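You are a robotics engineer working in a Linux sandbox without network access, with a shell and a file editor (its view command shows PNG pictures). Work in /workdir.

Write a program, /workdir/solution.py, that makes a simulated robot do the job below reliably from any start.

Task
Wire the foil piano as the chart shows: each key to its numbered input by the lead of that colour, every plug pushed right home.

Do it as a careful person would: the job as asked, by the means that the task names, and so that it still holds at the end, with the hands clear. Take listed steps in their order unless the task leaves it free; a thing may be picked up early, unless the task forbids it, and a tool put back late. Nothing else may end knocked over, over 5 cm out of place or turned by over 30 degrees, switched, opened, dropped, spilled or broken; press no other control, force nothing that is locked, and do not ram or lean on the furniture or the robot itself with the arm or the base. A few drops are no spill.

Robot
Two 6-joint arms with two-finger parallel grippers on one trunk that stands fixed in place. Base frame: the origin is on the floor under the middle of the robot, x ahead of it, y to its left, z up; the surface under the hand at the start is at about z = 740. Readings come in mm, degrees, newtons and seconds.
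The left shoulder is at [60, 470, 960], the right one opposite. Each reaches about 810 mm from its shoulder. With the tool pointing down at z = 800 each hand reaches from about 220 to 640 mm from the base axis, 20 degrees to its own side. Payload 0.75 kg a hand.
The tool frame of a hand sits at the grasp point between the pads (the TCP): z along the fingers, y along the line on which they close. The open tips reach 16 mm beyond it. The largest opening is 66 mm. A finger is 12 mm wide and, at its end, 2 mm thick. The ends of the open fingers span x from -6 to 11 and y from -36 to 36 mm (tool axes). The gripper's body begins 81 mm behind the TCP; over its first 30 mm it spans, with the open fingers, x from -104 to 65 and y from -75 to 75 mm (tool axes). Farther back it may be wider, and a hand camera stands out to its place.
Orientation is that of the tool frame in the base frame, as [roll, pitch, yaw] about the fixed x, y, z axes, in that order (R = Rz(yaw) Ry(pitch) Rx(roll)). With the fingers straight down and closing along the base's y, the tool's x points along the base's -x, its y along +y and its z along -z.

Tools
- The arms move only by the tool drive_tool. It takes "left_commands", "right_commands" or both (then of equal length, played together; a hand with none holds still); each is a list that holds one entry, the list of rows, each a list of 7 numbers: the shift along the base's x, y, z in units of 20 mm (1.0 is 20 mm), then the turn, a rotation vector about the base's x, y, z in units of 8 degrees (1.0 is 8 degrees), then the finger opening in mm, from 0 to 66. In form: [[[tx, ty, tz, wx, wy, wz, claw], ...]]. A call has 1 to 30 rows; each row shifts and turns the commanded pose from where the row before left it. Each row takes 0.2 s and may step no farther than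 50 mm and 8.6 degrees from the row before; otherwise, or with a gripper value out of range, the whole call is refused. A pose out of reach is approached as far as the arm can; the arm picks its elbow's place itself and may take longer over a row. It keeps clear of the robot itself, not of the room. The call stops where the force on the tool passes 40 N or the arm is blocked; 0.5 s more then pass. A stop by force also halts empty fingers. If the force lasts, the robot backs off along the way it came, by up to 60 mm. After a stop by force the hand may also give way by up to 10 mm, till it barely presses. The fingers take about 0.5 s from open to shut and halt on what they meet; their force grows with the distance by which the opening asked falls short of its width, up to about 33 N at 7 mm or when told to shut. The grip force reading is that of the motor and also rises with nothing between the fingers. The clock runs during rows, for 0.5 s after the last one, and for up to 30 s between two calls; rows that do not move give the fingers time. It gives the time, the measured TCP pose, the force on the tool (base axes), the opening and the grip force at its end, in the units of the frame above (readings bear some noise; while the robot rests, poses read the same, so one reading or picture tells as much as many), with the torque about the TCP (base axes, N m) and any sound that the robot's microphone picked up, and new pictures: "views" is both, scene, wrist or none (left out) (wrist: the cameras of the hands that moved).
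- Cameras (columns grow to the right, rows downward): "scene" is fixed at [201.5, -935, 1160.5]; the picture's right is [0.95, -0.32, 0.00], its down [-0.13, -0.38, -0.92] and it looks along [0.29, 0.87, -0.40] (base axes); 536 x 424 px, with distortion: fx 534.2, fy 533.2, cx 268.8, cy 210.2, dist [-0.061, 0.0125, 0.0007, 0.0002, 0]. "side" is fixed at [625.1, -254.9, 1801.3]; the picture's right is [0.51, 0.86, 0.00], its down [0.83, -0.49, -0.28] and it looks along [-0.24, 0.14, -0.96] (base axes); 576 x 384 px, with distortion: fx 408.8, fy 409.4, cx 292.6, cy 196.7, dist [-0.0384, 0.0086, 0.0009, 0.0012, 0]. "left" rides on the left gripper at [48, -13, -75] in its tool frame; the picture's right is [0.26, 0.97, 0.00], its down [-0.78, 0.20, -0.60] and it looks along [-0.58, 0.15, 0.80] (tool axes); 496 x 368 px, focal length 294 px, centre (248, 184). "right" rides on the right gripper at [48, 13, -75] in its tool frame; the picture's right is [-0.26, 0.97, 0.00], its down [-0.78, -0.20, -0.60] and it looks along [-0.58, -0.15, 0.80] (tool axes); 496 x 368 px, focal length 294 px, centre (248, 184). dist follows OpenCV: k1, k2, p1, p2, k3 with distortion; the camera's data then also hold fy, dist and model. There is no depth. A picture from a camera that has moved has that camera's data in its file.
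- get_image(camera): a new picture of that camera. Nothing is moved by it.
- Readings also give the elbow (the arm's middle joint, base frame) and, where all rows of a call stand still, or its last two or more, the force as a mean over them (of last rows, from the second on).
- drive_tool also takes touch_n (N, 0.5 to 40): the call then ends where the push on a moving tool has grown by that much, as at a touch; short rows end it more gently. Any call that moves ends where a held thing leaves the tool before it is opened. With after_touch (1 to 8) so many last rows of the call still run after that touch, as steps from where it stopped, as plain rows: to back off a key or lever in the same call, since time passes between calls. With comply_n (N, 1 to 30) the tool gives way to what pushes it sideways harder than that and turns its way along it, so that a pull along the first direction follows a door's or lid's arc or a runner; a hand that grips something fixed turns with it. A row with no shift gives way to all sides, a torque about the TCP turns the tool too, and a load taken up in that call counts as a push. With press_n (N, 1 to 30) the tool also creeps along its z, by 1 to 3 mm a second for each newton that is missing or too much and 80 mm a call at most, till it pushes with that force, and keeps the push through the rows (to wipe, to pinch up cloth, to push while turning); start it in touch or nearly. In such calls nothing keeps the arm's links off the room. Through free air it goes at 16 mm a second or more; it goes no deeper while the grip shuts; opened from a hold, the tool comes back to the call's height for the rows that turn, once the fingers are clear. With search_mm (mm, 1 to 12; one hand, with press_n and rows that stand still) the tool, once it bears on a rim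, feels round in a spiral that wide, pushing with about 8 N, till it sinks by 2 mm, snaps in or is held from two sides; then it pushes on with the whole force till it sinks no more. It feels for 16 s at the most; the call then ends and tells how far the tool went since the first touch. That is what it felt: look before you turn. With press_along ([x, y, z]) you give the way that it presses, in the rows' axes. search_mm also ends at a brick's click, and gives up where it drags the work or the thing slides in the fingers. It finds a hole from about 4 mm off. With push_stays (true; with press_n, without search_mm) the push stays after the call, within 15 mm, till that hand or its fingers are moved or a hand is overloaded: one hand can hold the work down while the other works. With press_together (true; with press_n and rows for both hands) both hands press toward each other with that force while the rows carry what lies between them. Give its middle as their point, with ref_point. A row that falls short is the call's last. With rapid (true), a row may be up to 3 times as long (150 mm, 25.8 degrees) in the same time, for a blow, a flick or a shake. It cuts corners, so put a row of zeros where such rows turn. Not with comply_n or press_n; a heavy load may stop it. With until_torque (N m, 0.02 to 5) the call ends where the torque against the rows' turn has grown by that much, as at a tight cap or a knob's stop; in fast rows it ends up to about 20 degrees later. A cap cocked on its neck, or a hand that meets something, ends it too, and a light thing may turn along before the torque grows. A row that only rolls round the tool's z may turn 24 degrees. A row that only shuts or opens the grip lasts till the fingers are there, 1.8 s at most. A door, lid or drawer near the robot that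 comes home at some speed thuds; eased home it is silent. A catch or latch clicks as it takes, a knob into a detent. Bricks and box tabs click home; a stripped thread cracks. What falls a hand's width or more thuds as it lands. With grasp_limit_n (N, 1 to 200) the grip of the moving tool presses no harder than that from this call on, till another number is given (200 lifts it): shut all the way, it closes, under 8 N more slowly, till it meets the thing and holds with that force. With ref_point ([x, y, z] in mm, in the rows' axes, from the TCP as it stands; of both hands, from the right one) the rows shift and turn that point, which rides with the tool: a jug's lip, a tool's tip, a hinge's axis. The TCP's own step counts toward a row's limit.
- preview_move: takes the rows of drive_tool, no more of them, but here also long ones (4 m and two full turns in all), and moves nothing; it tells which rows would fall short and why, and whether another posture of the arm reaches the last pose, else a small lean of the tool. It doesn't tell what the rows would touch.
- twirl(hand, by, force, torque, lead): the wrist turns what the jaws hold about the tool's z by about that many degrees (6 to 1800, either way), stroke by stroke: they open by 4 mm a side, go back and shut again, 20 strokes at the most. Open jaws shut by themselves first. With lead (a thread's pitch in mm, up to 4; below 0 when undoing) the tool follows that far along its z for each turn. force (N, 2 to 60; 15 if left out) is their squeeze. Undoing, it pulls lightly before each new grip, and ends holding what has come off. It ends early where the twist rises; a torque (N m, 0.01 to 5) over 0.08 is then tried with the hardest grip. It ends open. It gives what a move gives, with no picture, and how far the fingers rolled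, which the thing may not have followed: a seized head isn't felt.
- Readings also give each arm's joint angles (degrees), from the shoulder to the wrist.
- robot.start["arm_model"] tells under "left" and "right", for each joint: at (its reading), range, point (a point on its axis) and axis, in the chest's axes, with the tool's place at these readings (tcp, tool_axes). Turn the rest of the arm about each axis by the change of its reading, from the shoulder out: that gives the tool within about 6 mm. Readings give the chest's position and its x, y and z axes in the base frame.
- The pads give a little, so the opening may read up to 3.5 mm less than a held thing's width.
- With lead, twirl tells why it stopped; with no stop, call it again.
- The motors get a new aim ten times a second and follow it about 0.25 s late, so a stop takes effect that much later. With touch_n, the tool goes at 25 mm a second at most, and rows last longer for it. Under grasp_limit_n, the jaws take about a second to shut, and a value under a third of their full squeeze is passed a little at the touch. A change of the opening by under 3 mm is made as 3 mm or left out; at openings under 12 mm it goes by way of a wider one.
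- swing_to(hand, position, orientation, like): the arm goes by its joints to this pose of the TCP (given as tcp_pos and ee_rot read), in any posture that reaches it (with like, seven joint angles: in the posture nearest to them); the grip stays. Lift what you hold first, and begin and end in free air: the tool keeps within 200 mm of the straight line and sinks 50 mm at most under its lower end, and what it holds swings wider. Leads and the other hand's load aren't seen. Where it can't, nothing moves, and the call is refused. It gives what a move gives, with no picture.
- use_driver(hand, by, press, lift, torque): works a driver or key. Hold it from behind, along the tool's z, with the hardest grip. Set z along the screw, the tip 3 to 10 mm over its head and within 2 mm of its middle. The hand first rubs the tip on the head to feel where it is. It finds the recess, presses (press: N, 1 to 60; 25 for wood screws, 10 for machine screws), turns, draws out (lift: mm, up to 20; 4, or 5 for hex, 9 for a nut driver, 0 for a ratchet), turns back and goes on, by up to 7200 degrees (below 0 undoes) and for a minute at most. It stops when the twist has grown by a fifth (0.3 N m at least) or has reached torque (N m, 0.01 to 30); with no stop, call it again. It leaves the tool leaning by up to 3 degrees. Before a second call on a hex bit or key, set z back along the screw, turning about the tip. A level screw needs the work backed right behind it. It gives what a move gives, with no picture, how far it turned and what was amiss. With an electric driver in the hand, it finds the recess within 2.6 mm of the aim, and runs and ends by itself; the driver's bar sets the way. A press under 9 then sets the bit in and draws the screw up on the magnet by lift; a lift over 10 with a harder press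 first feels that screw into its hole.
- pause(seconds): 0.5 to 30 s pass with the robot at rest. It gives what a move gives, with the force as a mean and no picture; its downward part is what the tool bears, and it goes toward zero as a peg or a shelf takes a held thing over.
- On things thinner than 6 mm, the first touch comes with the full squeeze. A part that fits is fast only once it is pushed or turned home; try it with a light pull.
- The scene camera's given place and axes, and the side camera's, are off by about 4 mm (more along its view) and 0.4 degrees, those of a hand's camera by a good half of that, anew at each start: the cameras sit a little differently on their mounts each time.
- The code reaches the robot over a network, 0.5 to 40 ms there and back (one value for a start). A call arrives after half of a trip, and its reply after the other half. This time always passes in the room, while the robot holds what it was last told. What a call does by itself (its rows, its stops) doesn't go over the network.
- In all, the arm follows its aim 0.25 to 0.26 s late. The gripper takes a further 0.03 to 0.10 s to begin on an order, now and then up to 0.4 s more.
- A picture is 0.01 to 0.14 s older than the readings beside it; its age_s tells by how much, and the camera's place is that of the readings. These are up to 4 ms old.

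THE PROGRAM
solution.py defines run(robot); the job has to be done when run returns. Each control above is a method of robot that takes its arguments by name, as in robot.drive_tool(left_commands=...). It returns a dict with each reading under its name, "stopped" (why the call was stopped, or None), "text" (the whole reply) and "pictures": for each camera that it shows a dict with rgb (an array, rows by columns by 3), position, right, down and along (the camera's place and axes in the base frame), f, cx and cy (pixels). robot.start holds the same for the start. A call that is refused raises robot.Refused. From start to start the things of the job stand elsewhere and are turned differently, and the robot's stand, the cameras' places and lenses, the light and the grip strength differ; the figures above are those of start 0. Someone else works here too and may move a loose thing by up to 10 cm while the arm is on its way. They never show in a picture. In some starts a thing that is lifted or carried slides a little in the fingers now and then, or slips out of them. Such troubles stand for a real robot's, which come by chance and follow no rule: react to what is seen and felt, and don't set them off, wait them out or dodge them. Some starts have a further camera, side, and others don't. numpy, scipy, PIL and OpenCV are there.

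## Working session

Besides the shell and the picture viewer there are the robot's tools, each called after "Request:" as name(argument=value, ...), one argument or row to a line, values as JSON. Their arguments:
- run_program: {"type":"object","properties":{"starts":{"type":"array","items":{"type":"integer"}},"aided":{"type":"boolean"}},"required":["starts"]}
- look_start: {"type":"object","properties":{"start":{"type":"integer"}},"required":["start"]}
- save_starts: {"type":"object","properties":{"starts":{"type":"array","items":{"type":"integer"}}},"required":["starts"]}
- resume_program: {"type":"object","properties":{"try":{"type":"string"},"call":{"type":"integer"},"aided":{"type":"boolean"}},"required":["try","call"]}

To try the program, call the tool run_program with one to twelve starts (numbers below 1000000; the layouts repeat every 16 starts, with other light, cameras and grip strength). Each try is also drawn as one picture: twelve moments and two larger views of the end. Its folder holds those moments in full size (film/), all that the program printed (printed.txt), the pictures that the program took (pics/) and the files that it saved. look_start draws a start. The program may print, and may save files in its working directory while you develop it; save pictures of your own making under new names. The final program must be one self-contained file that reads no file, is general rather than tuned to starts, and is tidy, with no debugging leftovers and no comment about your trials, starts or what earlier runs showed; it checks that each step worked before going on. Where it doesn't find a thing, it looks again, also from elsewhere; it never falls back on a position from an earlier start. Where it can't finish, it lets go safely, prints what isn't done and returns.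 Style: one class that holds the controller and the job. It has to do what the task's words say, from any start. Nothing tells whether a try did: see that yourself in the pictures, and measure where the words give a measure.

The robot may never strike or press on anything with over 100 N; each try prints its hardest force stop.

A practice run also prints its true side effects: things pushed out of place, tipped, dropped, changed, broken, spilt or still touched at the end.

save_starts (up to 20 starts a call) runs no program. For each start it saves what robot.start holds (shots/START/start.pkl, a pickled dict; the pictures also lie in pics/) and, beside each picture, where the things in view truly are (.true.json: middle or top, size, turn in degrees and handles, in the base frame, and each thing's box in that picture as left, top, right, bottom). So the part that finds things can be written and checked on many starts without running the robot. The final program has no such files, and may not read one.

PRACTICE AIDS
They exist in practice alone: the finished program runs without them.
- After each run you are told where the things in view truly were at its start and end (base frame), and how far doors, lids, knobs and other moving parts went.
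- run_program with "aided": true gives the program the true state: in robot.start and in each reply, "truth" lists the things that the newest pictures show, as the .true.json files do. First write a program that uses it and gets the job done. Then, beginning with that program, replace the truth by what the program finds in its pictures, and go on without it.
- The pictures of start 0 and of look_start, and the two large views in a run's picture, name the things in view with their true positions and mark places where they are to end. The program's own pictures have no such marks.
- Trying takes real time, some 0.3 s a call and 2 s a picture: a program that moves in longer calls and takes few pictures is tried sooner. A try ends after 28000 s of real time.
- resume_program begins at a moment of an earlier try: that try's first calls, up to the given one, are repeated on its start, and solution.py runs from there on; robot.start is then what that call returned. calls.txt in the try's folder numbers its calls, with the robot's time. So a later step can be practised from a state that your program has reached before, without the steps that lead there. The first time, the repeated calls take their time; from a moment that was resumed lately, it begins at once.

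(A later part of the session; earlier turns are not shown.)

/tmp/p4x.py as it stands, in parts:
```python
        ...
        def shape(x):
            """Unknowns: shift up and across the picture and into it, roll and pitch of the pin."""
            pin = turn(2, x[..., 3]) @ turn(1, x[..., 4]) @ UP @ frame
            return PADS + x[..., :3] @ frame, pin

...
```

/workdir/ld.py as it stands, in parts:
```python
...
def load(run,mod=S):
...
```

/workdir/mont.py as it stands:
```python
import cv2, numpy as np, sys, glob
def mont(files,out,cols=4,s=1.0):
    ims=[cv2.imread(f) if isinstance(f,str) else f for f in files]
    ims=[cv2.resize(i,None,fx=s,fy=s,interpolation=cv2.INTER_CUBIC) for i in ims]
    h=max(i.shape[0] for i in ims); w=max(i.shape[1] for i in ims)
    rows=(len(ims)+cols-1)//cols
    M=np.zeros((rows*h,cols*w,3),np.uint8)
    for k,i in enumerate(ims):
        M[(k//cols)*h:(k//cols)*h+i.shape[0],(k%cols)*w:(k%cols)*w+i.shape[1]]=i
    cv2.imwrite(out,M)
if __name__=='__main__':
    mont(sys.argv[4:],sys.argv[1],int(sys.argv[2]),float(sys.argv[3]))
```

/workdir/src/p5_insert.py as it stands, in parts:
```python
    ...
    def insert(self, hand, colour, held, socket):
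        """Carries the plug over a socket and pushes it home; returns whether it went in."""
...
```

View /workdir/v/a.png

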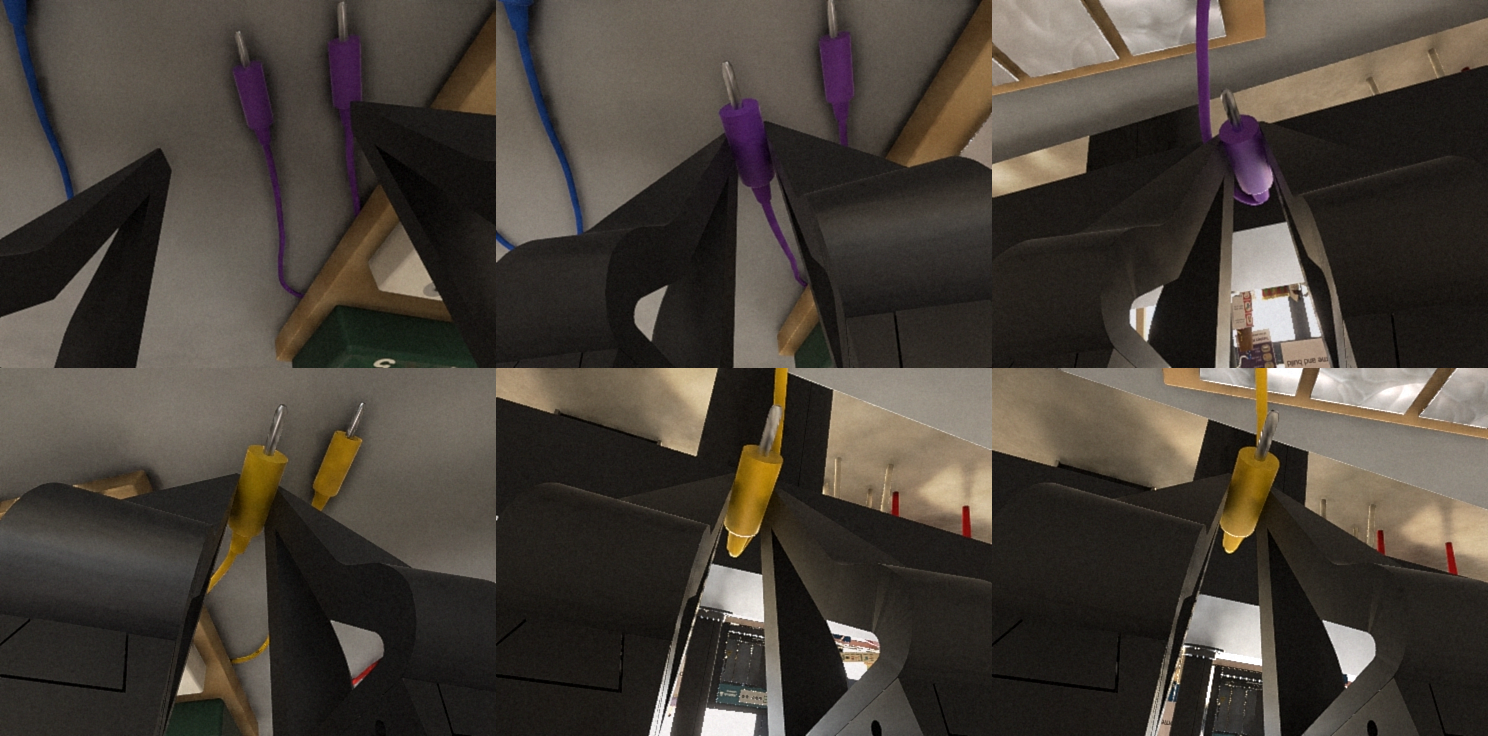

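```bash
cd /workdir; python - <<'EOF'
import sys; sys.path.insert(0,'/workdir')
from ld import *
for s in range(16):
    T=json.load(open(glob.glob('shots/%d/pics/*scene.true.json'%s)[0]))
    T=T if isinstance(T,list) else T.get('things',T)
    p=[t for t in T if 'piano' in t['name']][0]
    print(s,{k:v for k,v in p.items() if k not in('name','box')})
print([t for t in T if 'lead' in t['name']][0])
EOF
python - <<'EOF'
import sys; sys.path.insert(0,'/workdir')
from ld import *
ims=[]
for f in ('runs/015_start5/film/00_0s.png','runs/015_start5/film/06_156s.png','runs/015_start5/film/07_189s.png'):
    im=cv2.imread(f); print(im.shape); h,w=im.shape[:2]; ims.append(cv2.resize(im[int(h*.42):int(h*.8),int(w*.25):int(w*.8)],None,fx=3.0*536/w,fy=3.0*536/w,interpolation=cv2.INTER_CUBIC))
for f in ('00_0s','03_78s','04_101s'):
    im=cv2.imread('runs/016_start11/film/%s.png'%f); h,w=im.shape[:2]; ims.append(cv2.resize(im[int(h*.42):int(h*.8),int(w*.25):int(w*.8)],None,fx=3.0*536/w,fy=3.0*536/w,interpolation=cv2.INTER_CUBIC))
mont([ims[i] for i in (0,3,1,4,2,5)],'v/a.png',2)
EOF
```

```text
0 {'centre': [509.0, -148.0, 767.0], 'size': [280.0, 280.0, 52.0], 'yaw': -84.0, 'tilt': 0, 'foot_top_z': [740.0, 793.0]}
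1 {'centre': [403.0, -1.0, 766.0], 'size': [280.0, 280.0, 52.0], 'yaw': -94.0, 'tilt': 0, 'foot_top_z': [740.0, 792.0]}
2 {'centre': [438.0, -179.0, 766.0], 'size': [280.0, 280.0, 52.0], 'yaw': -87.0, 'tilt': 0, 'foot_top_z': [740.0, 792.0]}
3 {'centre': [423.0, -64.0, 767.0], 'size': [280.0, 280.0, 52.0], 'yaw': -85.0, 'tilt': 0, 'foot_top_z': [740.0, 793.0]}
4 {'centre': [487.0, -137.0, 767.0], 'size': [280.0, 280.0, 52.0], 'yaw': -87.0, 'tilt': 0, 'foot_top_z': [740.0, 793.0]}
5 {'centre': [436.0, 10.0, 767.0], 'size': [280.0, 280.0, 52.0], 'yaw': -86.0, 'tilt': 0, 'foot_top_z': [740.0, 794.0]}
6 {'centre': [405.0, 43.0, 766.0], 'size': [280.0, 280.0, 52.0], 'yaw': -92.0, 'tilt': 0, 'foot_top_z': [740.0, 792.0]}
7 {'centre': [421.0, -53.0, 766.0], 'size': [280.0, 280.0, 52.0], 'yaw': -86.0, 'tilt': 0, 'foot_top_z': [740.0, 792.0]}
8 {'centre': [444.0, -116.0, 766.0], 'size': [280.0, 280.0, 52.0], 'yaw': -83.0, 'tilt': 0, 'foot_top_z': [740.0, 792.0]}
9 {'centre': [452.0, 4.0, 766.0], 'size': [280.0, 280.0, 52.0], 'yaw': -85.0, 'tilt': 0, 'foot_top_z': [740.0, 792.0]}
10 {'centre': [457.0, -115.0, 766.0], 'size': [280.0, 280.0, 52.0], 'yaw': -80.0, 'tilt': 0, 'foot_top_z': [740.0, 792.0]}
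11 {'centre': [396.0, -80.0, 767.0], 'size': [280.0, 280.0, 52.0], 'yaw': -93.0, 'tilt': 0, 'foot_top_z': [740.0, 794.0]}
12 {'centre': [464.0, -52.0, 767.0], 'size': [280.0, 280.0, 52.0], 'yaw': -94.0, 'tilt': 0, 'foot_top_z': [740.0, 794.0]}
13 {'centre': [482.0, -79.0, 766.0], 'size': [280.0, 280.0, 52.0], 'yaw': -91.0, 'tilt': 0, 'foot_top_z': [740.0, 792.0]}
14 {'centre': [408.0, -18.0, 766.0], 'size': [280.0, 280.0, 52.0], 'yaw': -89.0, 'tilt': 0, 'foot_top_z': [740.0, 792.0]}
15 {'centre': [435.0, 3.0, 766.0], 'size': [280.0, 280.0, 52.0], 'yaw': -86.0, 'tilt': 0, 'foot_top_z': [740.0, 792.0]}
{'name': 'red patch lead', 'centre': [508.0, 291.0, 743.0], 'corners': [[421.0, 285.0, 746.0], [566.0, 261.0, 742.0], [571.0, 305.0, 742.0], [427.0, 325.0, 746.0]], 'top_z': 746.0, 'box': [209, 166, 278, 178]}
(400, 640, 3)
(400, 640, 3)
(400, 640, 3)
```

View /workdir/v/a.png

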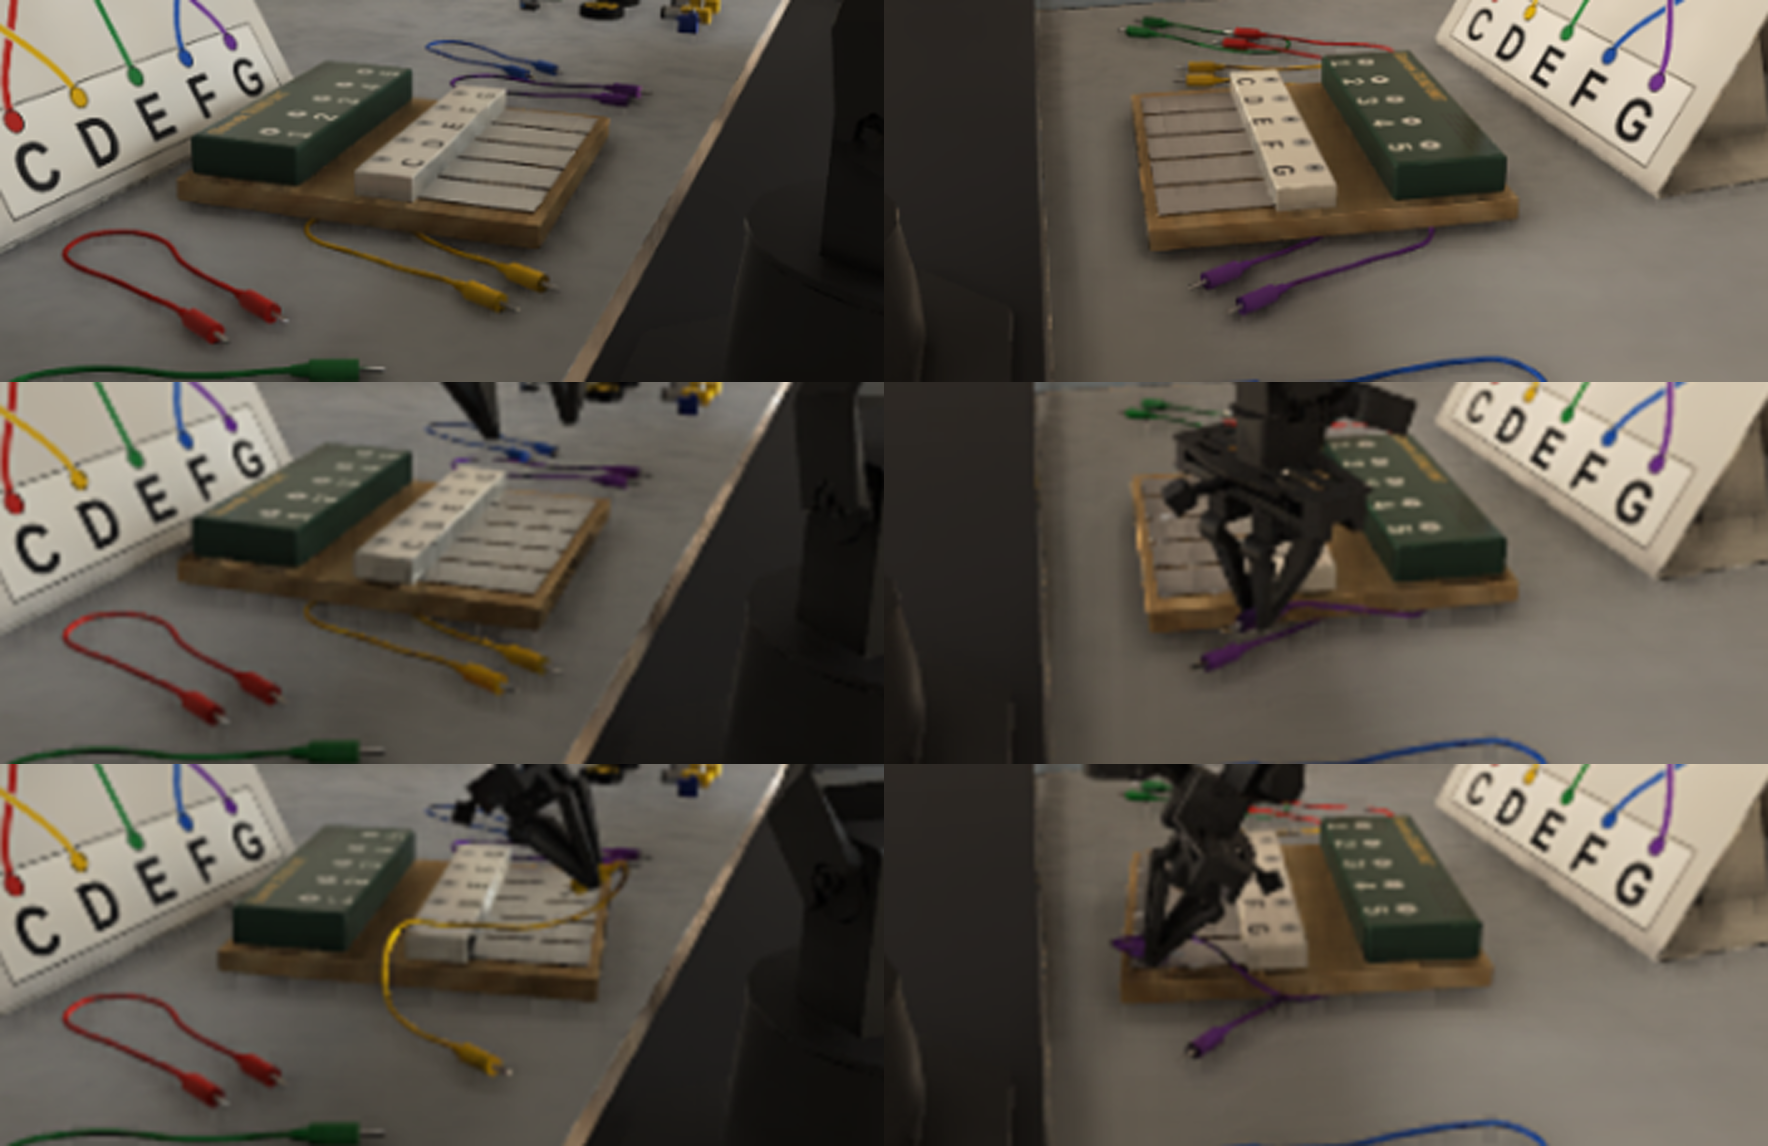

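```bash
cd /workdir && ls && wc -l src/*.py && cat src/p0_head.py src/p1_arm.py
```

```text
cal.pkl
cal1.py
cal2.pkl
cal2.py
cal3.py
cal4.py
exp
geo.py
held.py
ld.py
mk.sh
mont.py
pics
rings.py
runs
sheet.py
shots
solution.py
src
start0
t1.py
t10.py
t11.py
t12.py
t13.py
t14.py
t15.py
t16.py
t17.py
t18.py
t19.py
t2.py
t3.py
t4.py
t5.py
t6.py
t7.py
t8.py
t9.py
tr.sh
v
   66 src/dev.py
   39 src/dev0.py
  121 src/p0_head.py
  175 src/p1_arm.py
  279 src/p2_see.py
  177 src/p3_plug.py
  163 src/p4_fetch.py
  208 src/p5_insert.py
   68 src/x_push.py
   20 src/x_stiff.py
 1316 total
"""Wires the foil piano as its chart shows.

The hands first photograph the socket rings from several sides, which tells both where the piano
stands and how each arm's readings are off. Every plug is then picked up from above, swivelled in
a light grip against the piano's front edge until its pin leads the fingers, and pushed home.

Lengths are in mm and angles in degrees. The piano's own frame has x from the keys to the inputs,
y to the left and z as in the room.
"""
import itertools
from types import SimpleNamespace

import cv2
import numpy as np
from scipy.optimize import least_squares
from scipy.spatial.transform import Rotation

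SIDE = {"left": -1, "right": 1}
OTHER = {"left": "right", "right": "left"}
UP = np.array([0.0, 0.0, 1.0])

# The arm: link lengths, working ranges of the joints and the play that friction leaves them.
UPPER_ARM, FOREARM, HAND = np.array([60.0, 0.0, 300.0]), 300.0, 199.7
FLANGE = np.array([[0.0, 0.0, 1.0], [0.0, 1.0, 0.0], [-1.0, 0.0, 0.0]])
JOINT_MIN = np.array([-100.0, -60.0, 30.0, -110.0, 12.0, -171.0])
JOINT_MAX = np.array([130.0, 66.0, 168.0, 110.0, 121.0, 171.0])
JOINT_PLAY = np.array([0.22, 0.7, 0.3, 0.25, 0.25, 0.25])
JOINT_STIFFNESS = np.array([100.0, 200.0, 150.0, 35.0, 38.0, 20.0])  # N m per radian
GRIPPER_HULL = np.array([[x, s * y, z] for s in (-1, 1) for x, y, z in (
    (-104, 35, -96), (-104, 35, -140), (65, 35, -81), (25, 75, -81), (-25, 75, -81),
    (40, 40, -200), (-40, 40, -200))], float)
FINGER_OUTLINE = np.array([[20, 40, -25], [10, 1, 17], [-5, 0, 16], [-13, 0, -50]], float)

# The piano: five key sockets, then five inputs, each row from left to right.
TABLE_Z, BOARD_Z, BOARD_HALF = 740.0, 758.0, 140.0
SOCKETS = np.array([[x, y, z] for x, z in ((-13.0, 780.2), (78.0, 792.0))
                    for y in (100, 50, 0, -50, -100)])
SOCKET_NAMES = "CDEFG12345"
HOLE_RADIUS, RING_RADIUS = 2.4, 7.4

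# The leads: hue and saturation, and a plug's measures from the middle of its body.
COLOURS = {"red": (1, 0.78), "yellow": (44, 0.87), "green": (135, 0.63), "blue": (222, 0.76),
           "purple": (272, 0.63)}
PLUG_RADIUS, BODY_HALF, PIN_TIP, CONE_END = 6.0, 13.5, 27.5, -23.5
PADS = np.array([3.0, 0.0, 9.5])

# Points on a plug's edges: how far along it, at what radius, how far across, which way the end
# face they lie on looks (0 on a flank), 1 if they show only on a face in sight, 1 if they are
# edges of colour rather than of brightness, and their weight.
EDGES = np.array([(along, radius, side * across, *kind) for side in (-1, 1)
                  for alongs, radius, acrosses, *kind in (
    (np.linspace(-11.5, 11.5, 9), 6.0, [6.0], 0, 0, 1, 1.0),
    ([-18.0], 3.3, [3.3], 0, 0, 1, 1.0),
    ([-21.0], 2.9, [2.9], 0, 0, 1, 1.0),
    ([20.0, 22.0, 24.0], 1.8, [1.8], 0, 0, 0, 0.5),
    ([PIN_TIP], 1.0, [0.1, 0.5], 1, 0, 0, 1.0),
    ([BODY_HALF], 6.0, [2.4, 3.0, 3.6, 4.2, 4.8], 1, 0, 1, 1.0),
    ([BODY_HALF], 6.0, [0.8, 2.2, 3.6], 1, 1, 0, 0.7),
    ([-BODY_HALF], 6.0, [4.5, 4.9, 5.3], -1, 0, 1, 1.0),
    ([-BODY_HALF], 6.0, [0.8, 2.2, 3.4, 4.4], -1, 1, 0, 0.7),
    ([-BODY_HALF], 3.8, [0.8, 2.2], -1, 1, 0, 0.5),
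    ([CONE_END], 2.6, [0.5, 1.5], -1, 1, 0, 0.7)) for along in alongs for across in acrosses])


def turn(axis, degrees):
    """Rotation matrix about axis 0, 1 or 2; an array of angles gives a stack of them."""
    angle = np.radians(degrees)
    i, j = (axis + 1) % 3, (axis + 2) % 3
    matrix = np.zeros(np.shape(angle) + (3, 3))
    matrix[..., axis, axis] = 1
    matrix[..., i, i] = matrix[..., j, j] = np.cos(angle)
    matrix[..., j, i] = np.sin(angle)
    matrix[..., i, j] = -matrix[..., j, i]
    return matrix


def facing(yaw, tilt):
    """Tool axes with the camera behind the fingers, which point down and by tilt along yaw."""
    return turn(2, yaw) @ turn(1, 180 - tilt)


def norm(vectors):
    return np.linalg.norm(vectors, axis=-1)


def unit(vectors):
    return vectors / norm(vectors)[..., None]


def bearing(vector):
    return np.degrees(np.arctan2(vector[1], vector[0]))


def wrap(degrees):
    return (degrees + 180) % 360 - 180


class PianoWirer:
    """Controller and job."""

    def __init__(self, robot):
        self.robot = robot
        self.reading = dict(robot.start)
        chest = np.round(robot.start["chest position"])
        self.shoulder = {hand: chest + robot.start["arm_model"][hand]["point"][1] for hand in SIDE}
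        self.grip = {hand: 66.0 for hand in SIDE}
        self.play = {hand: np.zeros(6) for hand in SIDE}
        self.mount = {}
        for hand in SIDE:
            place, axes = self.read_pose(hand)
            eye, eye_axes = self.given_camera(robot.start["pictures"][hand])
            self.mount[hand] = axes.T @ (eye - place), axes.T @ eye_axes
        # Per hand: six joint offsets, then the shift and the turn of its camera on the mount.
        self.error = {hand: np.zeros(12) for hand in SIDE}
        self.white = {hand: np.ones(3, np.float32) for hand in SIDE}
        self.board = None
        self.former_boards = []
        self.sightings = []
        self.filled = {}
        self.lying = {}

    # ---------------------------------------------------------------- kinematics

    def forward(self, hand, joints):
        """Place and axes of the TCP; joints may be a stack."""
        side, q = SIDE[hand], np.moveaxis(joints, -1, 0)
        waist = turn(2, side * q[0])
        fore = waist @ turn(1, q[1] + q[2] - 90)
        wrist = self.shoulder[hand] + waist @ turn(1, q[1]) @ UPPER_ARM + FOREARM * fore[..., 0]
        axes = fore @ turn(0, side * q[3]) @ turn(1, q[4]) @ turn(0, side * q[5]) @ FLANGE
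        return wrist + HAND * axes[..., 2], axes

    def inverse(self, hand, place, axes):
        """Joint angles for a pose; beyond its reach the arm comes out stretched."""
        side, upper = SIDE[hand], norm(UPPER_ARM)
        wrist = place - HAND * axes[:, 2] - self.shoulder[hand]
        far = min(norm(wrist), upper + FOREARM - 0.1)
        rise = np.degrees(np.arcsin(wrist[2] / norm(wrist)))
        above, below = np.degrees(np.arccos(np.clip(
            [(far ** 2 + a * a - b * b) / (2 * a * far)
             for a, b in ((upper, FOREARM), (FOREARM, upper))], -1, 1)))
        shoulder = bearing(UPPER_ARM[::2]) - rise - above
        elbow = 90 - shoulder - rise + below
        m = (turn(2, bearing(wrist)) @ turn(1, below - rise)).T @ axes @ FLANGE.T
        return np.array([side * bearing(wrist), shoulder, elbow,
                         side * bearing([-m[2, 0], m[1, 0]]),
                         bearing([m[0, 0], norm(m[1:, 0])]),
                         side * bearing([m[0, 2], m[0, 1]])])

    def read_pose(self, hand):
        angles = self.reading[hand + "_ee_rot"]
        return (np.array(self.reading[hand + "_tcp_pos"], float),
                Rotation.from_euler("xyz", angles, degrees=True).as_matrix())

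    def joints(self, hand):
        """Where the joints truly are."""
        return self.inverse(hand, *self.read_pose(hand)) + self.error[hand][:6]

    def pose(self, hand):
        return self.forward(hand, self.joints(hand))

    def to_room(self, points, board=None):
        x, y, yaw = self.board if board is None else board
        return np.asarray(points, float) @ turn(2, yaw).T + [x, y, 0]

    def to_board(self, points):
        x, y, yaw = self.board
        return (np.asarray(points, float) - [x, y, 0]) @ turn(2, yaw)

    def strain(self, hand, place, axes):
        """How awkward a pose is; infinite if it is out of reach or the gripper has no room."""
        q = self.inverse(hand, place, axes) - self.error[hand][:6]
        if (q < JOINT_MIN).any() or (q > JOINT_MAX).any():
            return np.inf
        hull = place + GRIPPER_HULL @ axes.T
        floor = np.full(len(hull), TABLE_Z + 25)
        if self.board is not None:
            x, y, z = self.to_board(hull).T
            floor[np.maximum(abs(x), abs(y)) < BOARD_HALF + 15] = BOARD_Z + 20
            floor[(x > -55) & (abs(y) < BOARD_HALF)] = 802
            floor[(x > -30) & (abs(y) < BOARD_HALF)] = 835
            floor[x > BOARD_HALF + 0.25 * (z - TABLE_Z)] = np.inf
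        if (hull[:, 2] < floor).any():
            return np.inf
        return (max(0, 50 - q[2]) / 10) ** 2 + (max(0, 30 - q[4]) / 8) ** 2 + (q[3] / 70) ** 4

    def easiest(self, hand, options):
        """The cheapest workable one of the (cost, place, axes) options as a pose, or None."""
        best, lowest = None, np.inf
        for cost, place, axes in sorted(options, key=lambda option: option[0]):
            if cost >= lowest:
                break
            cost += self.strain(hand, place, axes)
            if cost < lowest:
                best, lowest = (place, axes), cost
        return best

    # ---------------------------------------------------------------- motion

    def send(self, hand, rows, **how):
        """Plays rows of shift and turn with the present grip; returns why they were stopped."""
        for first in range(0, len(rows), 30):
            part = [[*map(float, row), self.grip[hand]] for row in rows[first:first + 30]]
            reply = self.robot.drive_tool(**{hand + "_commands": [part]}, **how)
            self.reading.update(reply)
            if reply["stopped"]:
                self.play[hand] = np.zeros(6)
                return reply["stopped"]
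        return None

    def set_grip(self, hand, opening, **how):
        self.grip[hand] = float(opening)
        self.send(hand, np.zeros((3, 6)), **how)

    def follow(self, hand, poses, step=30.0, **how):
        """Moves straight from pose to pose, taking up the joints' play wherever they reverse."""
        q, play, offset = self.joints(hand), self.play[hand], self.error[hand][:6]
        q[5] += 360 * round((self.reading[hand + "_joint angles"][6] - q[5]) / 360)
        aims = [q - offset + JOINT_PLAY * play]
        for end, end_axes in poses:
            start, axes = self.forward(hand, q)
            roll, last = q[5], self.inverse(hand, end, end_axes)
            last[5] = wrap(last[5] - offset[5]) + offset[5]
            count = int(np.ceil(max(norm(end - start) / step, abs(last - q).sum() / 9, 1)))
            for share in np.arange(1, count + 1) / count:
                along = unit(axes[:, 2] + share * (end_axes[:, 2] - axes[:, 2]))
                goal = self.inverse(hand, start + share * (end - start),
                                    np.stack([along, along, along], 1))
                goal[5] = roll + share * (last[5] - roll)
                play = np.clip(play + (goal - q) / 0.06, -1, 1)
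                q = goal
                aims.append(q - offset + JOINT_PLAY * play)
        self.play[hand] = play
        return self.send(hand, self.rows_through(hand, np.array(aims), "touch_n" not in how), **how)

    def rows_through(self, hand, joints, rest=True):
        """Rows that lead from one set of joint angles to the next, then give the arm time."""
        places, axes = self.forward(hand, joints)
        turns = Rotation.from_matrix(axes[1:] @ axes[:-1].transpose(0, 2, 1)).as_rotvec(True)
        rows = []
        for shift, spin in zip(np.diff(places, axis=0), turns):
            parts = int(max(norm(shift) / 48, norm(spin) / 8.4)) + 1
            rows += [np.r_[shift / 20, spin / 8] / parts] * parts
        return rows + [np.zeros(6)] * 3 * rest

    def bear_down(self, hand, tip, axes, more):
        """Presses a point of the tool straight down by more newtons and turns the tool to axes.

        The soft joints are each sent ahead by what the load will bend them; returns by how much.
        """
        q = self.joints(hand)
        places, turned = self.forward(hand, q + np.eye(7, 6, -1) * 0.01)
        tips = places + turned @ tip
        levers = (tips[0, 2] - tips[1:, 2]) / np.radians(10)
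        ahead = wrap(self.inverse(hand, tips[0] - axes @ tip, axes) - q)
        ahead += np.degrees(more * levers / JOINT_STIFFNESS)
        self.shift_joints(hand, ahead)
        return ahead

    def shift_joints(self, hand, change):
        q = self.joints(hand)
        self.play[hand] = np.zeros(6)
        self.send(hand, self.rows_through(hand, np.linspace(q, q + change, 4)))

    def settle(self, hand, place, axes, within=1.0):
        """Corrects the pose until the TCP is that near; returns whether it got there."""
        for _ in range(5):
            now, now_axes = self.pose(hand)
            askew = np.degrees(Rotation.from_matrix(now_axes.T @ axes).magnitude())
            if norm(place - now) <= within and askew <= 1.5 * within:
                return True
            if self.follow(hand, [(place, axes if askew > within else now_axes)]):
                return False
        return norm(place - self.pose(hand)[0]) <= 3 * within

    def travel(self, hand, place, axes, height=None, within=None):
        """Goes to a pose by way of a height that clears whatever stands in between."""
        now, now_axes = self.pose(hand)
        if height is None:
            line = self.to_board(np.linspace(now, place, 12)) if self.board is not None else None
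            crossing = line is None or ((line[:, 0] > -90) & (abs(line[:, 1]) < 175)).any()
            height = 880 if crossing else 820
        poses = [(point + UP * (height - point[2]), turned)
                 for point, turned in ((now, now_axes), (place, axes)) if point[2] < height]
        if place[2] < height:
            stopped = self.follow(hand, poses) or self.follow(hand, [(place, axes)], 15)
        else:
            stopped = self.follow(hand, poses + [(place, axes)])
        return not stopped and (within is None or self.settle(hand, place, axes, within))

    def park(self, hand):
        place = self.shoulder[hand] + [215, 0, 40]
        if norm(self.pose(hand)[0] - place) > 40:
            self.grip[hand] = 66.0
            self.travel(hand, place, facing(0, 0))
```

```bash
cd /workdir && cat src/p2_see.py
```

```text
    # ---------------------------------------------------------------- cameras

    @staticmethod
    def given_camera(picture):
        u, _, v = np.linalg.svd(np.array([picture[k] for k in ("right", "down", "along")]).T)
        return np.array(picture["position"], float), u @ v

    def eye_on_tool(self, hand, error=None):
        error = self.error[hand] if error is None else error
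        place, axes = self.mount[hand]
        return place + error[6:9], Rotation.from_rotvec(error[9:], True).as_matrix() @ axes

    def eye_in_room(self, hand, joints, error=None):
        error = self.error[hand] if error is None else error
        place, axes = self.forward(hand, joints + error[:6])
        eye, eye_axes = self.eye_on_tool(hand, error)
        return place + axes @ eye, axes @ eye_axes

    def snap(self, hand):
        """A new picture of a hand's camera, with the joint readings that belong to it."""
        picture = self.robot.get_image(camera=hand)["pictures"][hand]
        eye, eye_axes = self.given_camera(picture)
        axes = eye_axes @ self.mount[hand][1].T
        view = SimpleNamespace(
            hand=hand, rgb=np.asarray(picture["rgb"], np.uint8), focal=picture["f"],
            centre=np.array([picture["cx"], picture["cy"]], float),
            joints=self.inverse(hand, eye - axes @ self.mount[hand][0], axes),
            opening=self.reading[hand + "_opening"])
        view.eye = self.eye_in_room(hand, view.joints)
        return view

    @staticmethod
    def project(view, points, eye=None):
        place, axes = view.eye if eye is None else eye
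        seen = (points - place) @ axes
        return view.centre + view.focal * seen[..., :2] / np.maximum(seen[..., 2:], 1.0)

    @staticmethod
    def on_level(view, pixels, z):
        """Where the rays through these pixels meet the height z."""
        flat = (np.asarray(pixels, float) - view.centre) / view.focal
        rays = np.concatenate([flat, np.ones_like(flat[..., :1])], -1) @ view.eye[1].T
        return view.eye[0] + rays * (z - view.eye[0][2]) / np.minimum(rays[..., 2:], -0.05)

    @staticmethod
    def sample(image, pixels):
        """The image's values at an array of pixels, zero outside it."""
        table = np.asarray(pixels, np.float32).reshape((-1,) + ((1,) + np.shape(pixels))[-2:])
        values = cv2.remap(image, table, None, cv2.INTER_LINEAR)
        return values.reshape(np.shape(pixels)[:-1] + image.shape[2:])

    def clear(self, view):
        """1 where the fingers don't hide the view."""
        mask = np.ones(view.rgb.shape[:2], np.float32)
        for side in (-1, 1):
            outline = FINGER_OUTLINE * [1, side, 1] + [0, side * view.opening / 2, 0]
            outer, tip, heel, inner = self.project(view, outline, self.eye_on_tool(view.hand))
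            corners = [tip + 900 * unit(outer - tip), tip, heel, heel + 900 * unit(inner - heel)]
            cv2.fillPoly(mask, [np.int32(corners)], 0)
        return cv2.erode(mask, np.ones((7, 7)), borderValue=0)

    def chroma(self, view):
        """Saturation and hue of each pixel as a complex number."""
        rgb = cv2.GaussianBlur(view.rgb / self.white[view.hand], (0, 0), 0.6)
        hue, saturation, value = np.moveaxis(cv2.cvtColor(rgb, cv2.COLOR_RGB2HSV), -1, 0)
        return saturation * np.clip(value / 14, 0, 1) * np.exp(1j * np.radians(hue))

    def likeness(self, view, colour):
        """1 for a pixel of a lead's colour, 0 for a grey one."""
        hue, saturation = COLOURS[colour]
        ratio = self.chroma(view) / (saturation * np.exp(1j * np.radians(hue)))
        return np.clip(1 - np.hypot(np.minimum(ratio.real - 1, 0), 1.5 * ratio.imag), 0, 1)

    def tint(self, view, colour):
        """How much light of a lead's hue each pixel has; unlike saturation it blurs evenly."""
        rgb = cv2.GaussianBlur(view.rgb / self.white[view.hand], (0, 0), 0.6)
        light = rgb @ np.exp(1j * np.radians(np.array([0, 120, 240]) - COLOURS[colour][0]))
        return np.float32(np.maximum(light.real - 0.7 * abs(light.imag), 0))

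    def from_above(self, view, image, middle, half, cell):
        """A level square round middle as seen from above, and the room's point of each cell."""
        steps = np.arange(-round(half / cell), round(half / cell) + 1) * cell
        points = middle + np.stack(np.meshgrid(steps, steps, [0.0], indexing="ij"), -1)[:, :, 0]
        return self.sample(image, self.project(view, points)), points

    def vantage(self, hand, target, distance, yaw=None, tilt=-10.0, lead=24.0):
        """A pose from which the camera sees target, lead degrees ahead of the fingers' way."""
        eye = self.eye_on_tool(hand)[0]
        ray = unit(turn(1, -lead) @ UP - [0, eye[1] / distance, 0])
        yaw = bearing(target - self.shoulder[hand]) / 2 if yaw is None else yaw
        options = []
        for more_yaw, more_tilt, share in itertools.product(
                range(-60, 61, 15), range(-16, 49, 8), (1.0, 0.85, 1.2)):
            axes = facing(yaw + more_yaw, tilt + more_tilt)
            place = target - axes @ (ray * distance * share + eye)
            if place[2] > self.top_near(place) + 35 and abs(tilt + more_tilt) <= 36:
                cost = (more_yaw / 20) ** 2 + (more_tilt / 12) ** 2 + 4 * abs(share - 1)
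                options.append((cost, place, axes))
        return self.easiest(hand, options)

    def top_near(self, place):
        """Height of what may stand under the fingers there."""
        if self.board is None:
            return 850
        x, y, _ = self.to_board(place)
        return 835 if x > -70 and abs(y) < BOARD_HALF + 20 else BOARD_Z

    def look(self, hand, target, distance, **how):
        """A picture of target from about that far, or None if the hand can't get one."""
        pose = self.vantage(hand, np.asarray(target, float), distance, **how)
        if pose is None:
            return None
        self.park(OTHER[hand])
        self.grip[hand] = 66.0
        self.travel(hand, *pose)
        return self.snap(hand)

    # ---------------------------------------------------------------- the piano

    def rings(self, view, middle, half, cell):
        """(pixel, point) of each ring within a square on the level of a socket row, best first."""
        gray = cv2.cvtColor(view.rgb, cv2.COLOR_RGB2GRAY).astype(np.float32)
        image, points = self.from_above(view, gray, middle, half + 11, cell)
        steps = np.arange(-round(10 / cell), round(10 / cell) + 1) * cell
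        radius = np.hypot(*np.meshgrid(steps, steps))
        blur = max(0.2, 0.45 * norm(middle - view.eye[0]) / view.focal)
        hole, ring = (1 / (1 + np.exp((radius - edge) / blur))
                      for edge in (HOLE_RADIUS, RING_RADIUS))
        weight = np.clip((9.6 - radius) / cell + 0.5, 0, 1)
        weight /= weight.sum()
        zones = np.stack([hole, ring - hole, 1 - ring])
        sums = np.stack([cv2.filter2D(image, cv2.CV_64F, zone * weight) for zone in zones], -1)
        shades = sums @ np.linalg.inv(np.einsum("aij,bij,ij->ab", zones, zones, weight))
        mean = sums.sum(-1)
        spread = cv2.filter2D(image * image, cv2.CV_64F, weight) - mean ** 2
        score = ((shades * sums).sum(-1) - mean ** 2) / (spread + 4)
        hole, ring, face = np.moveaxis(shades, -1, 0)
        if middle[2] < SOCKETS[:, 2].mean():
            likely = (face > hole + 25) & (face > ring - 15)
        else:
            likely = ring > face + 10
        peaks = likely & (ring > hole + 8) & (score > 0.72)
        peaks &= score == cv2.dilate(score, np.ones((7, 7)))
        peaks &= abs(points - middle).max(-1) <= half
        found = []
        for i, j in sorted(np.argwhere(peaks), key=lambda at: -score[tuple(at)]):
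            fine = [(a - c) / (2 * min(a - 2 * b + c, -1e-9))
                    for a, b, c in (score[i - 1:i + 2, j], score[i, j - 1:j + 2])]
            point = points[i, j] + cell * np.array([*fine, 0])
            rim = self.project(view, point + [[8, 0, 0], [-8, 0, 0], [0, 8, 0], [0, -8, 0]])
            if (rim > 0).all() and (rim < view.rgb.shape[1::-1]).all():
                found.append((self.project(view, point), point))
        return found

    def match_rings(self, view, middle):
        """The ways to lay the socket pattern on most rings in view, as (pose, {socket: pixel})."""
        seen = [(row, pixel, complex(*point[:2])) for row in (0, 1) for pixel, point in
                self.rings(view, np.r_[middle[:2], SOCKETS[5 * row, 2]], 240, 0.8)[:8]]
        pattern = SOCKETS[:, 0] + 1j * SOCKETS[:, 1]
        labelled = [(k, at, pixel) for row, pixel, at in seen for k in range(5 * row, 5 * row + 5)
                    if k not in self.filled]
        ways = {}
        for (k, a, _), (m, b, _) in itertools.combinations(labelled, 2):
            if k == m or a == b:
                continue
            scale = (a - b) / (pattern[k] - pattern[m])
            if abs(abs(scale) - 1) > 0.15 or abs(np.angle(scale, True)) > 60:
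                continue
            origin = a - scale * pattern[k]
            hits = {n: pixel for n, at, pixel in labelled
                    if abs(origin + scale * pattern[n] - at) < 7}
            ways[frozenset((n, *pixel) for n, pixel in hits.items())] = (
                np.array([origin.real, origin.imag, np.angle(scale, True)]), hits)
        most = max(map(len, ways), default=0)
        return [way for key, way in ways.items() if len(key) == most]

    def calibrate(self):
        """Fits the arms' errors and the piano's poses to all rings sighted so far."""
        spread = np.tile([0.8, 0.6, 0.6, 2.5, 2.0, 2.5, 2.0, 2.0, 3.5, 0.2, 0.2, 0.2], 2)
        boards = np.array(self.former_boards + [self.board])
        data = [[np.array(column) for column in zip(*(
            (view.joints, stand, SOCKETS[socket], (pixel - view.centre) / view.focal)
            for view, stand, socket, pixel in self.sightings if view.hand == hand))]
            for hand in SIDE]

        def misfit(x):
            poses = x[24:].reshape(-1, 3)
            parts = [x[:24] / spread, ((poses - boards) / [100, 100, 5]).ravel()]
            for hand, error, columns in zip(SIDE, (x[:12], x[12:24]), data):
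                if columns:
                    joints, stands, sockets, rays = columns
                    eyes, axes = self.eye_in_room(hand, joints, error)
                    points = np.einsum("nij,nj->ni", turn(2, poses[stands, 2]), sockets)
                    points[:, :2] += poses[stands, :2]
                    seen = np.einsum("ni,nij->nj", points - eyes, axes)
                    off = (seen[:, :2] / seen[:, 2:] - rays).ravel() / 0.002
                    parts.append(off / (1 + off ** 2) ** 0.25)
            return np.concatenate(parts)

        x = least_squares(misfit, np.r_[self.error["left"], self.error["right"], boards.ravel()],
                          x_scale="jac", max_nfev=30).x
        self.error, self.board = dict(zip(SIDE, (x[:12], x[12:24]))), x[-3:]
        self.former_boards = list(x[24:-3].reshape(-1, 3))

    def note(self, view, found):
        """Takes the {socket: pixel} of one picture into the calibration."""
        stand = len(self.former_boards)
        self.sightings = [sighting for sighting in self.sightings if sighting[0] is not view]
        self.sightings += [(view, stand, socket, pixel) for socket, pixel in found.items()]
        self.calibrate()
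        view.eye = self.eye_in_room(view.hand, view.joints)

    def sight(self, view, reach):
        """The free sockets seen within reach of their places, and their common shift from them."""
        found = {}
        for socket, point in enumerate(self.to_room(SOCKETS)):
            if socket not in self.filled and norm(point - view.eye[0]) < 400:
                for pixel, at in self.rings(view, point, reach, 0.4 if reach < 12 else 0.8)[:1]:
                    found[socket] = pixel, at - point
        if not found:
            return {}, np.zeros(3)
        shift = np.median([off for _, off in found.values()], axis=0)
        return {socket: pixel for socket, (pixel, off) in found.items()
                if norm(off - shift) < 1.5 + reach / 3}, shift

    def find_piano(self, hand):
        """Looks round until the rings in one picture fit the sockets in only one way."""
        if self.board is None:
            spots = [np.array([x, y, 780.0]) for y in (-70, 70, -210, 210) for x in (440, 350, 530)]
        else:
            spots = [self.to_room([x, y, 780]) for y in (0, -90, 90) for x in (0, -90, 80)]
        for spot in spots:
            for distance in (300, 270, 330):
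                view = self.look(hand, spot, distance, yaw=0, tilt=0, lead=15)
                ways = self.match_rings(view, spot) if view else []
                if not ways or len(ways[0][1]) < min(3, 10 - len(self.filled)):
                    break
                board, hits = ways[0]
                if len(ways) == 1 and len(hits) >= min(6, 10 - len(self.filled)):
                    self.former_boards += [] if self.board is None else [self.board]
                    self.board = board
                    self.note(view, hits)
                    return True
                middle = np.mean([board for board, _ in ways], axis=0)
                spot = self.to_room([-13, 0, 780], middle)
        return False

    def calibrate_hand(self, hand):
        """Photographs the sockets with the wrist turned every way."""
        side, views = SIDE[hand], []
        for yaw, tilt, distance, across in (
                (10, 10, 260, 0), (-25, -5, 200, -50), (-60, 15, 190, -60), (15, -25, 190, -60),
                (35, 30, 150, 0), (75, 20, 170, -30), (110, -15, 180, -60), (160, -20, 190, -60),
                (180, 15, 170, -70), (90, 5, 150, -100), (70, 0, 240, -40)):
            target = self.to_room([25, across * side, 785])
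            view = self.look(hand, target, distance, yaw=yaw * side, tilt=tilt, lead=22)
            if view:
                views.append(view)
                ways = self.match_rings(view, target)
                if len(ways) == 1 and len(ways[0][1]) >= 6:
                    self.note(view, ways[0][1])
        if not any(view.hand == hand for view, *_ in self.sightings) and not self.find_piano(hand):
            return False
        for reach in (16, 3):
            used = 0
            for view in views:
                view.eye = self.eye_in_room(hand, view.joints)
                found = self.sight(view, reach)[0]
                if len(found) >= 3:
                    self.note(view, found)
                    used += 1
        faces = [self.sample(view.rgb, self.project(view, self.to_room(SOCKETS[k] + [0, y, 0])))
                 for view, _, k, _ in self.sightings if view.hand == hand and k < 5
                 for y in (-14, 14)]
        shades = [face / face.mean() for face in faces if 40 < face.max() < 250]
        if shades:
            self.white[hand] = np.median(shades, axis=0).astype(np.float32)
        return used >= 4
```

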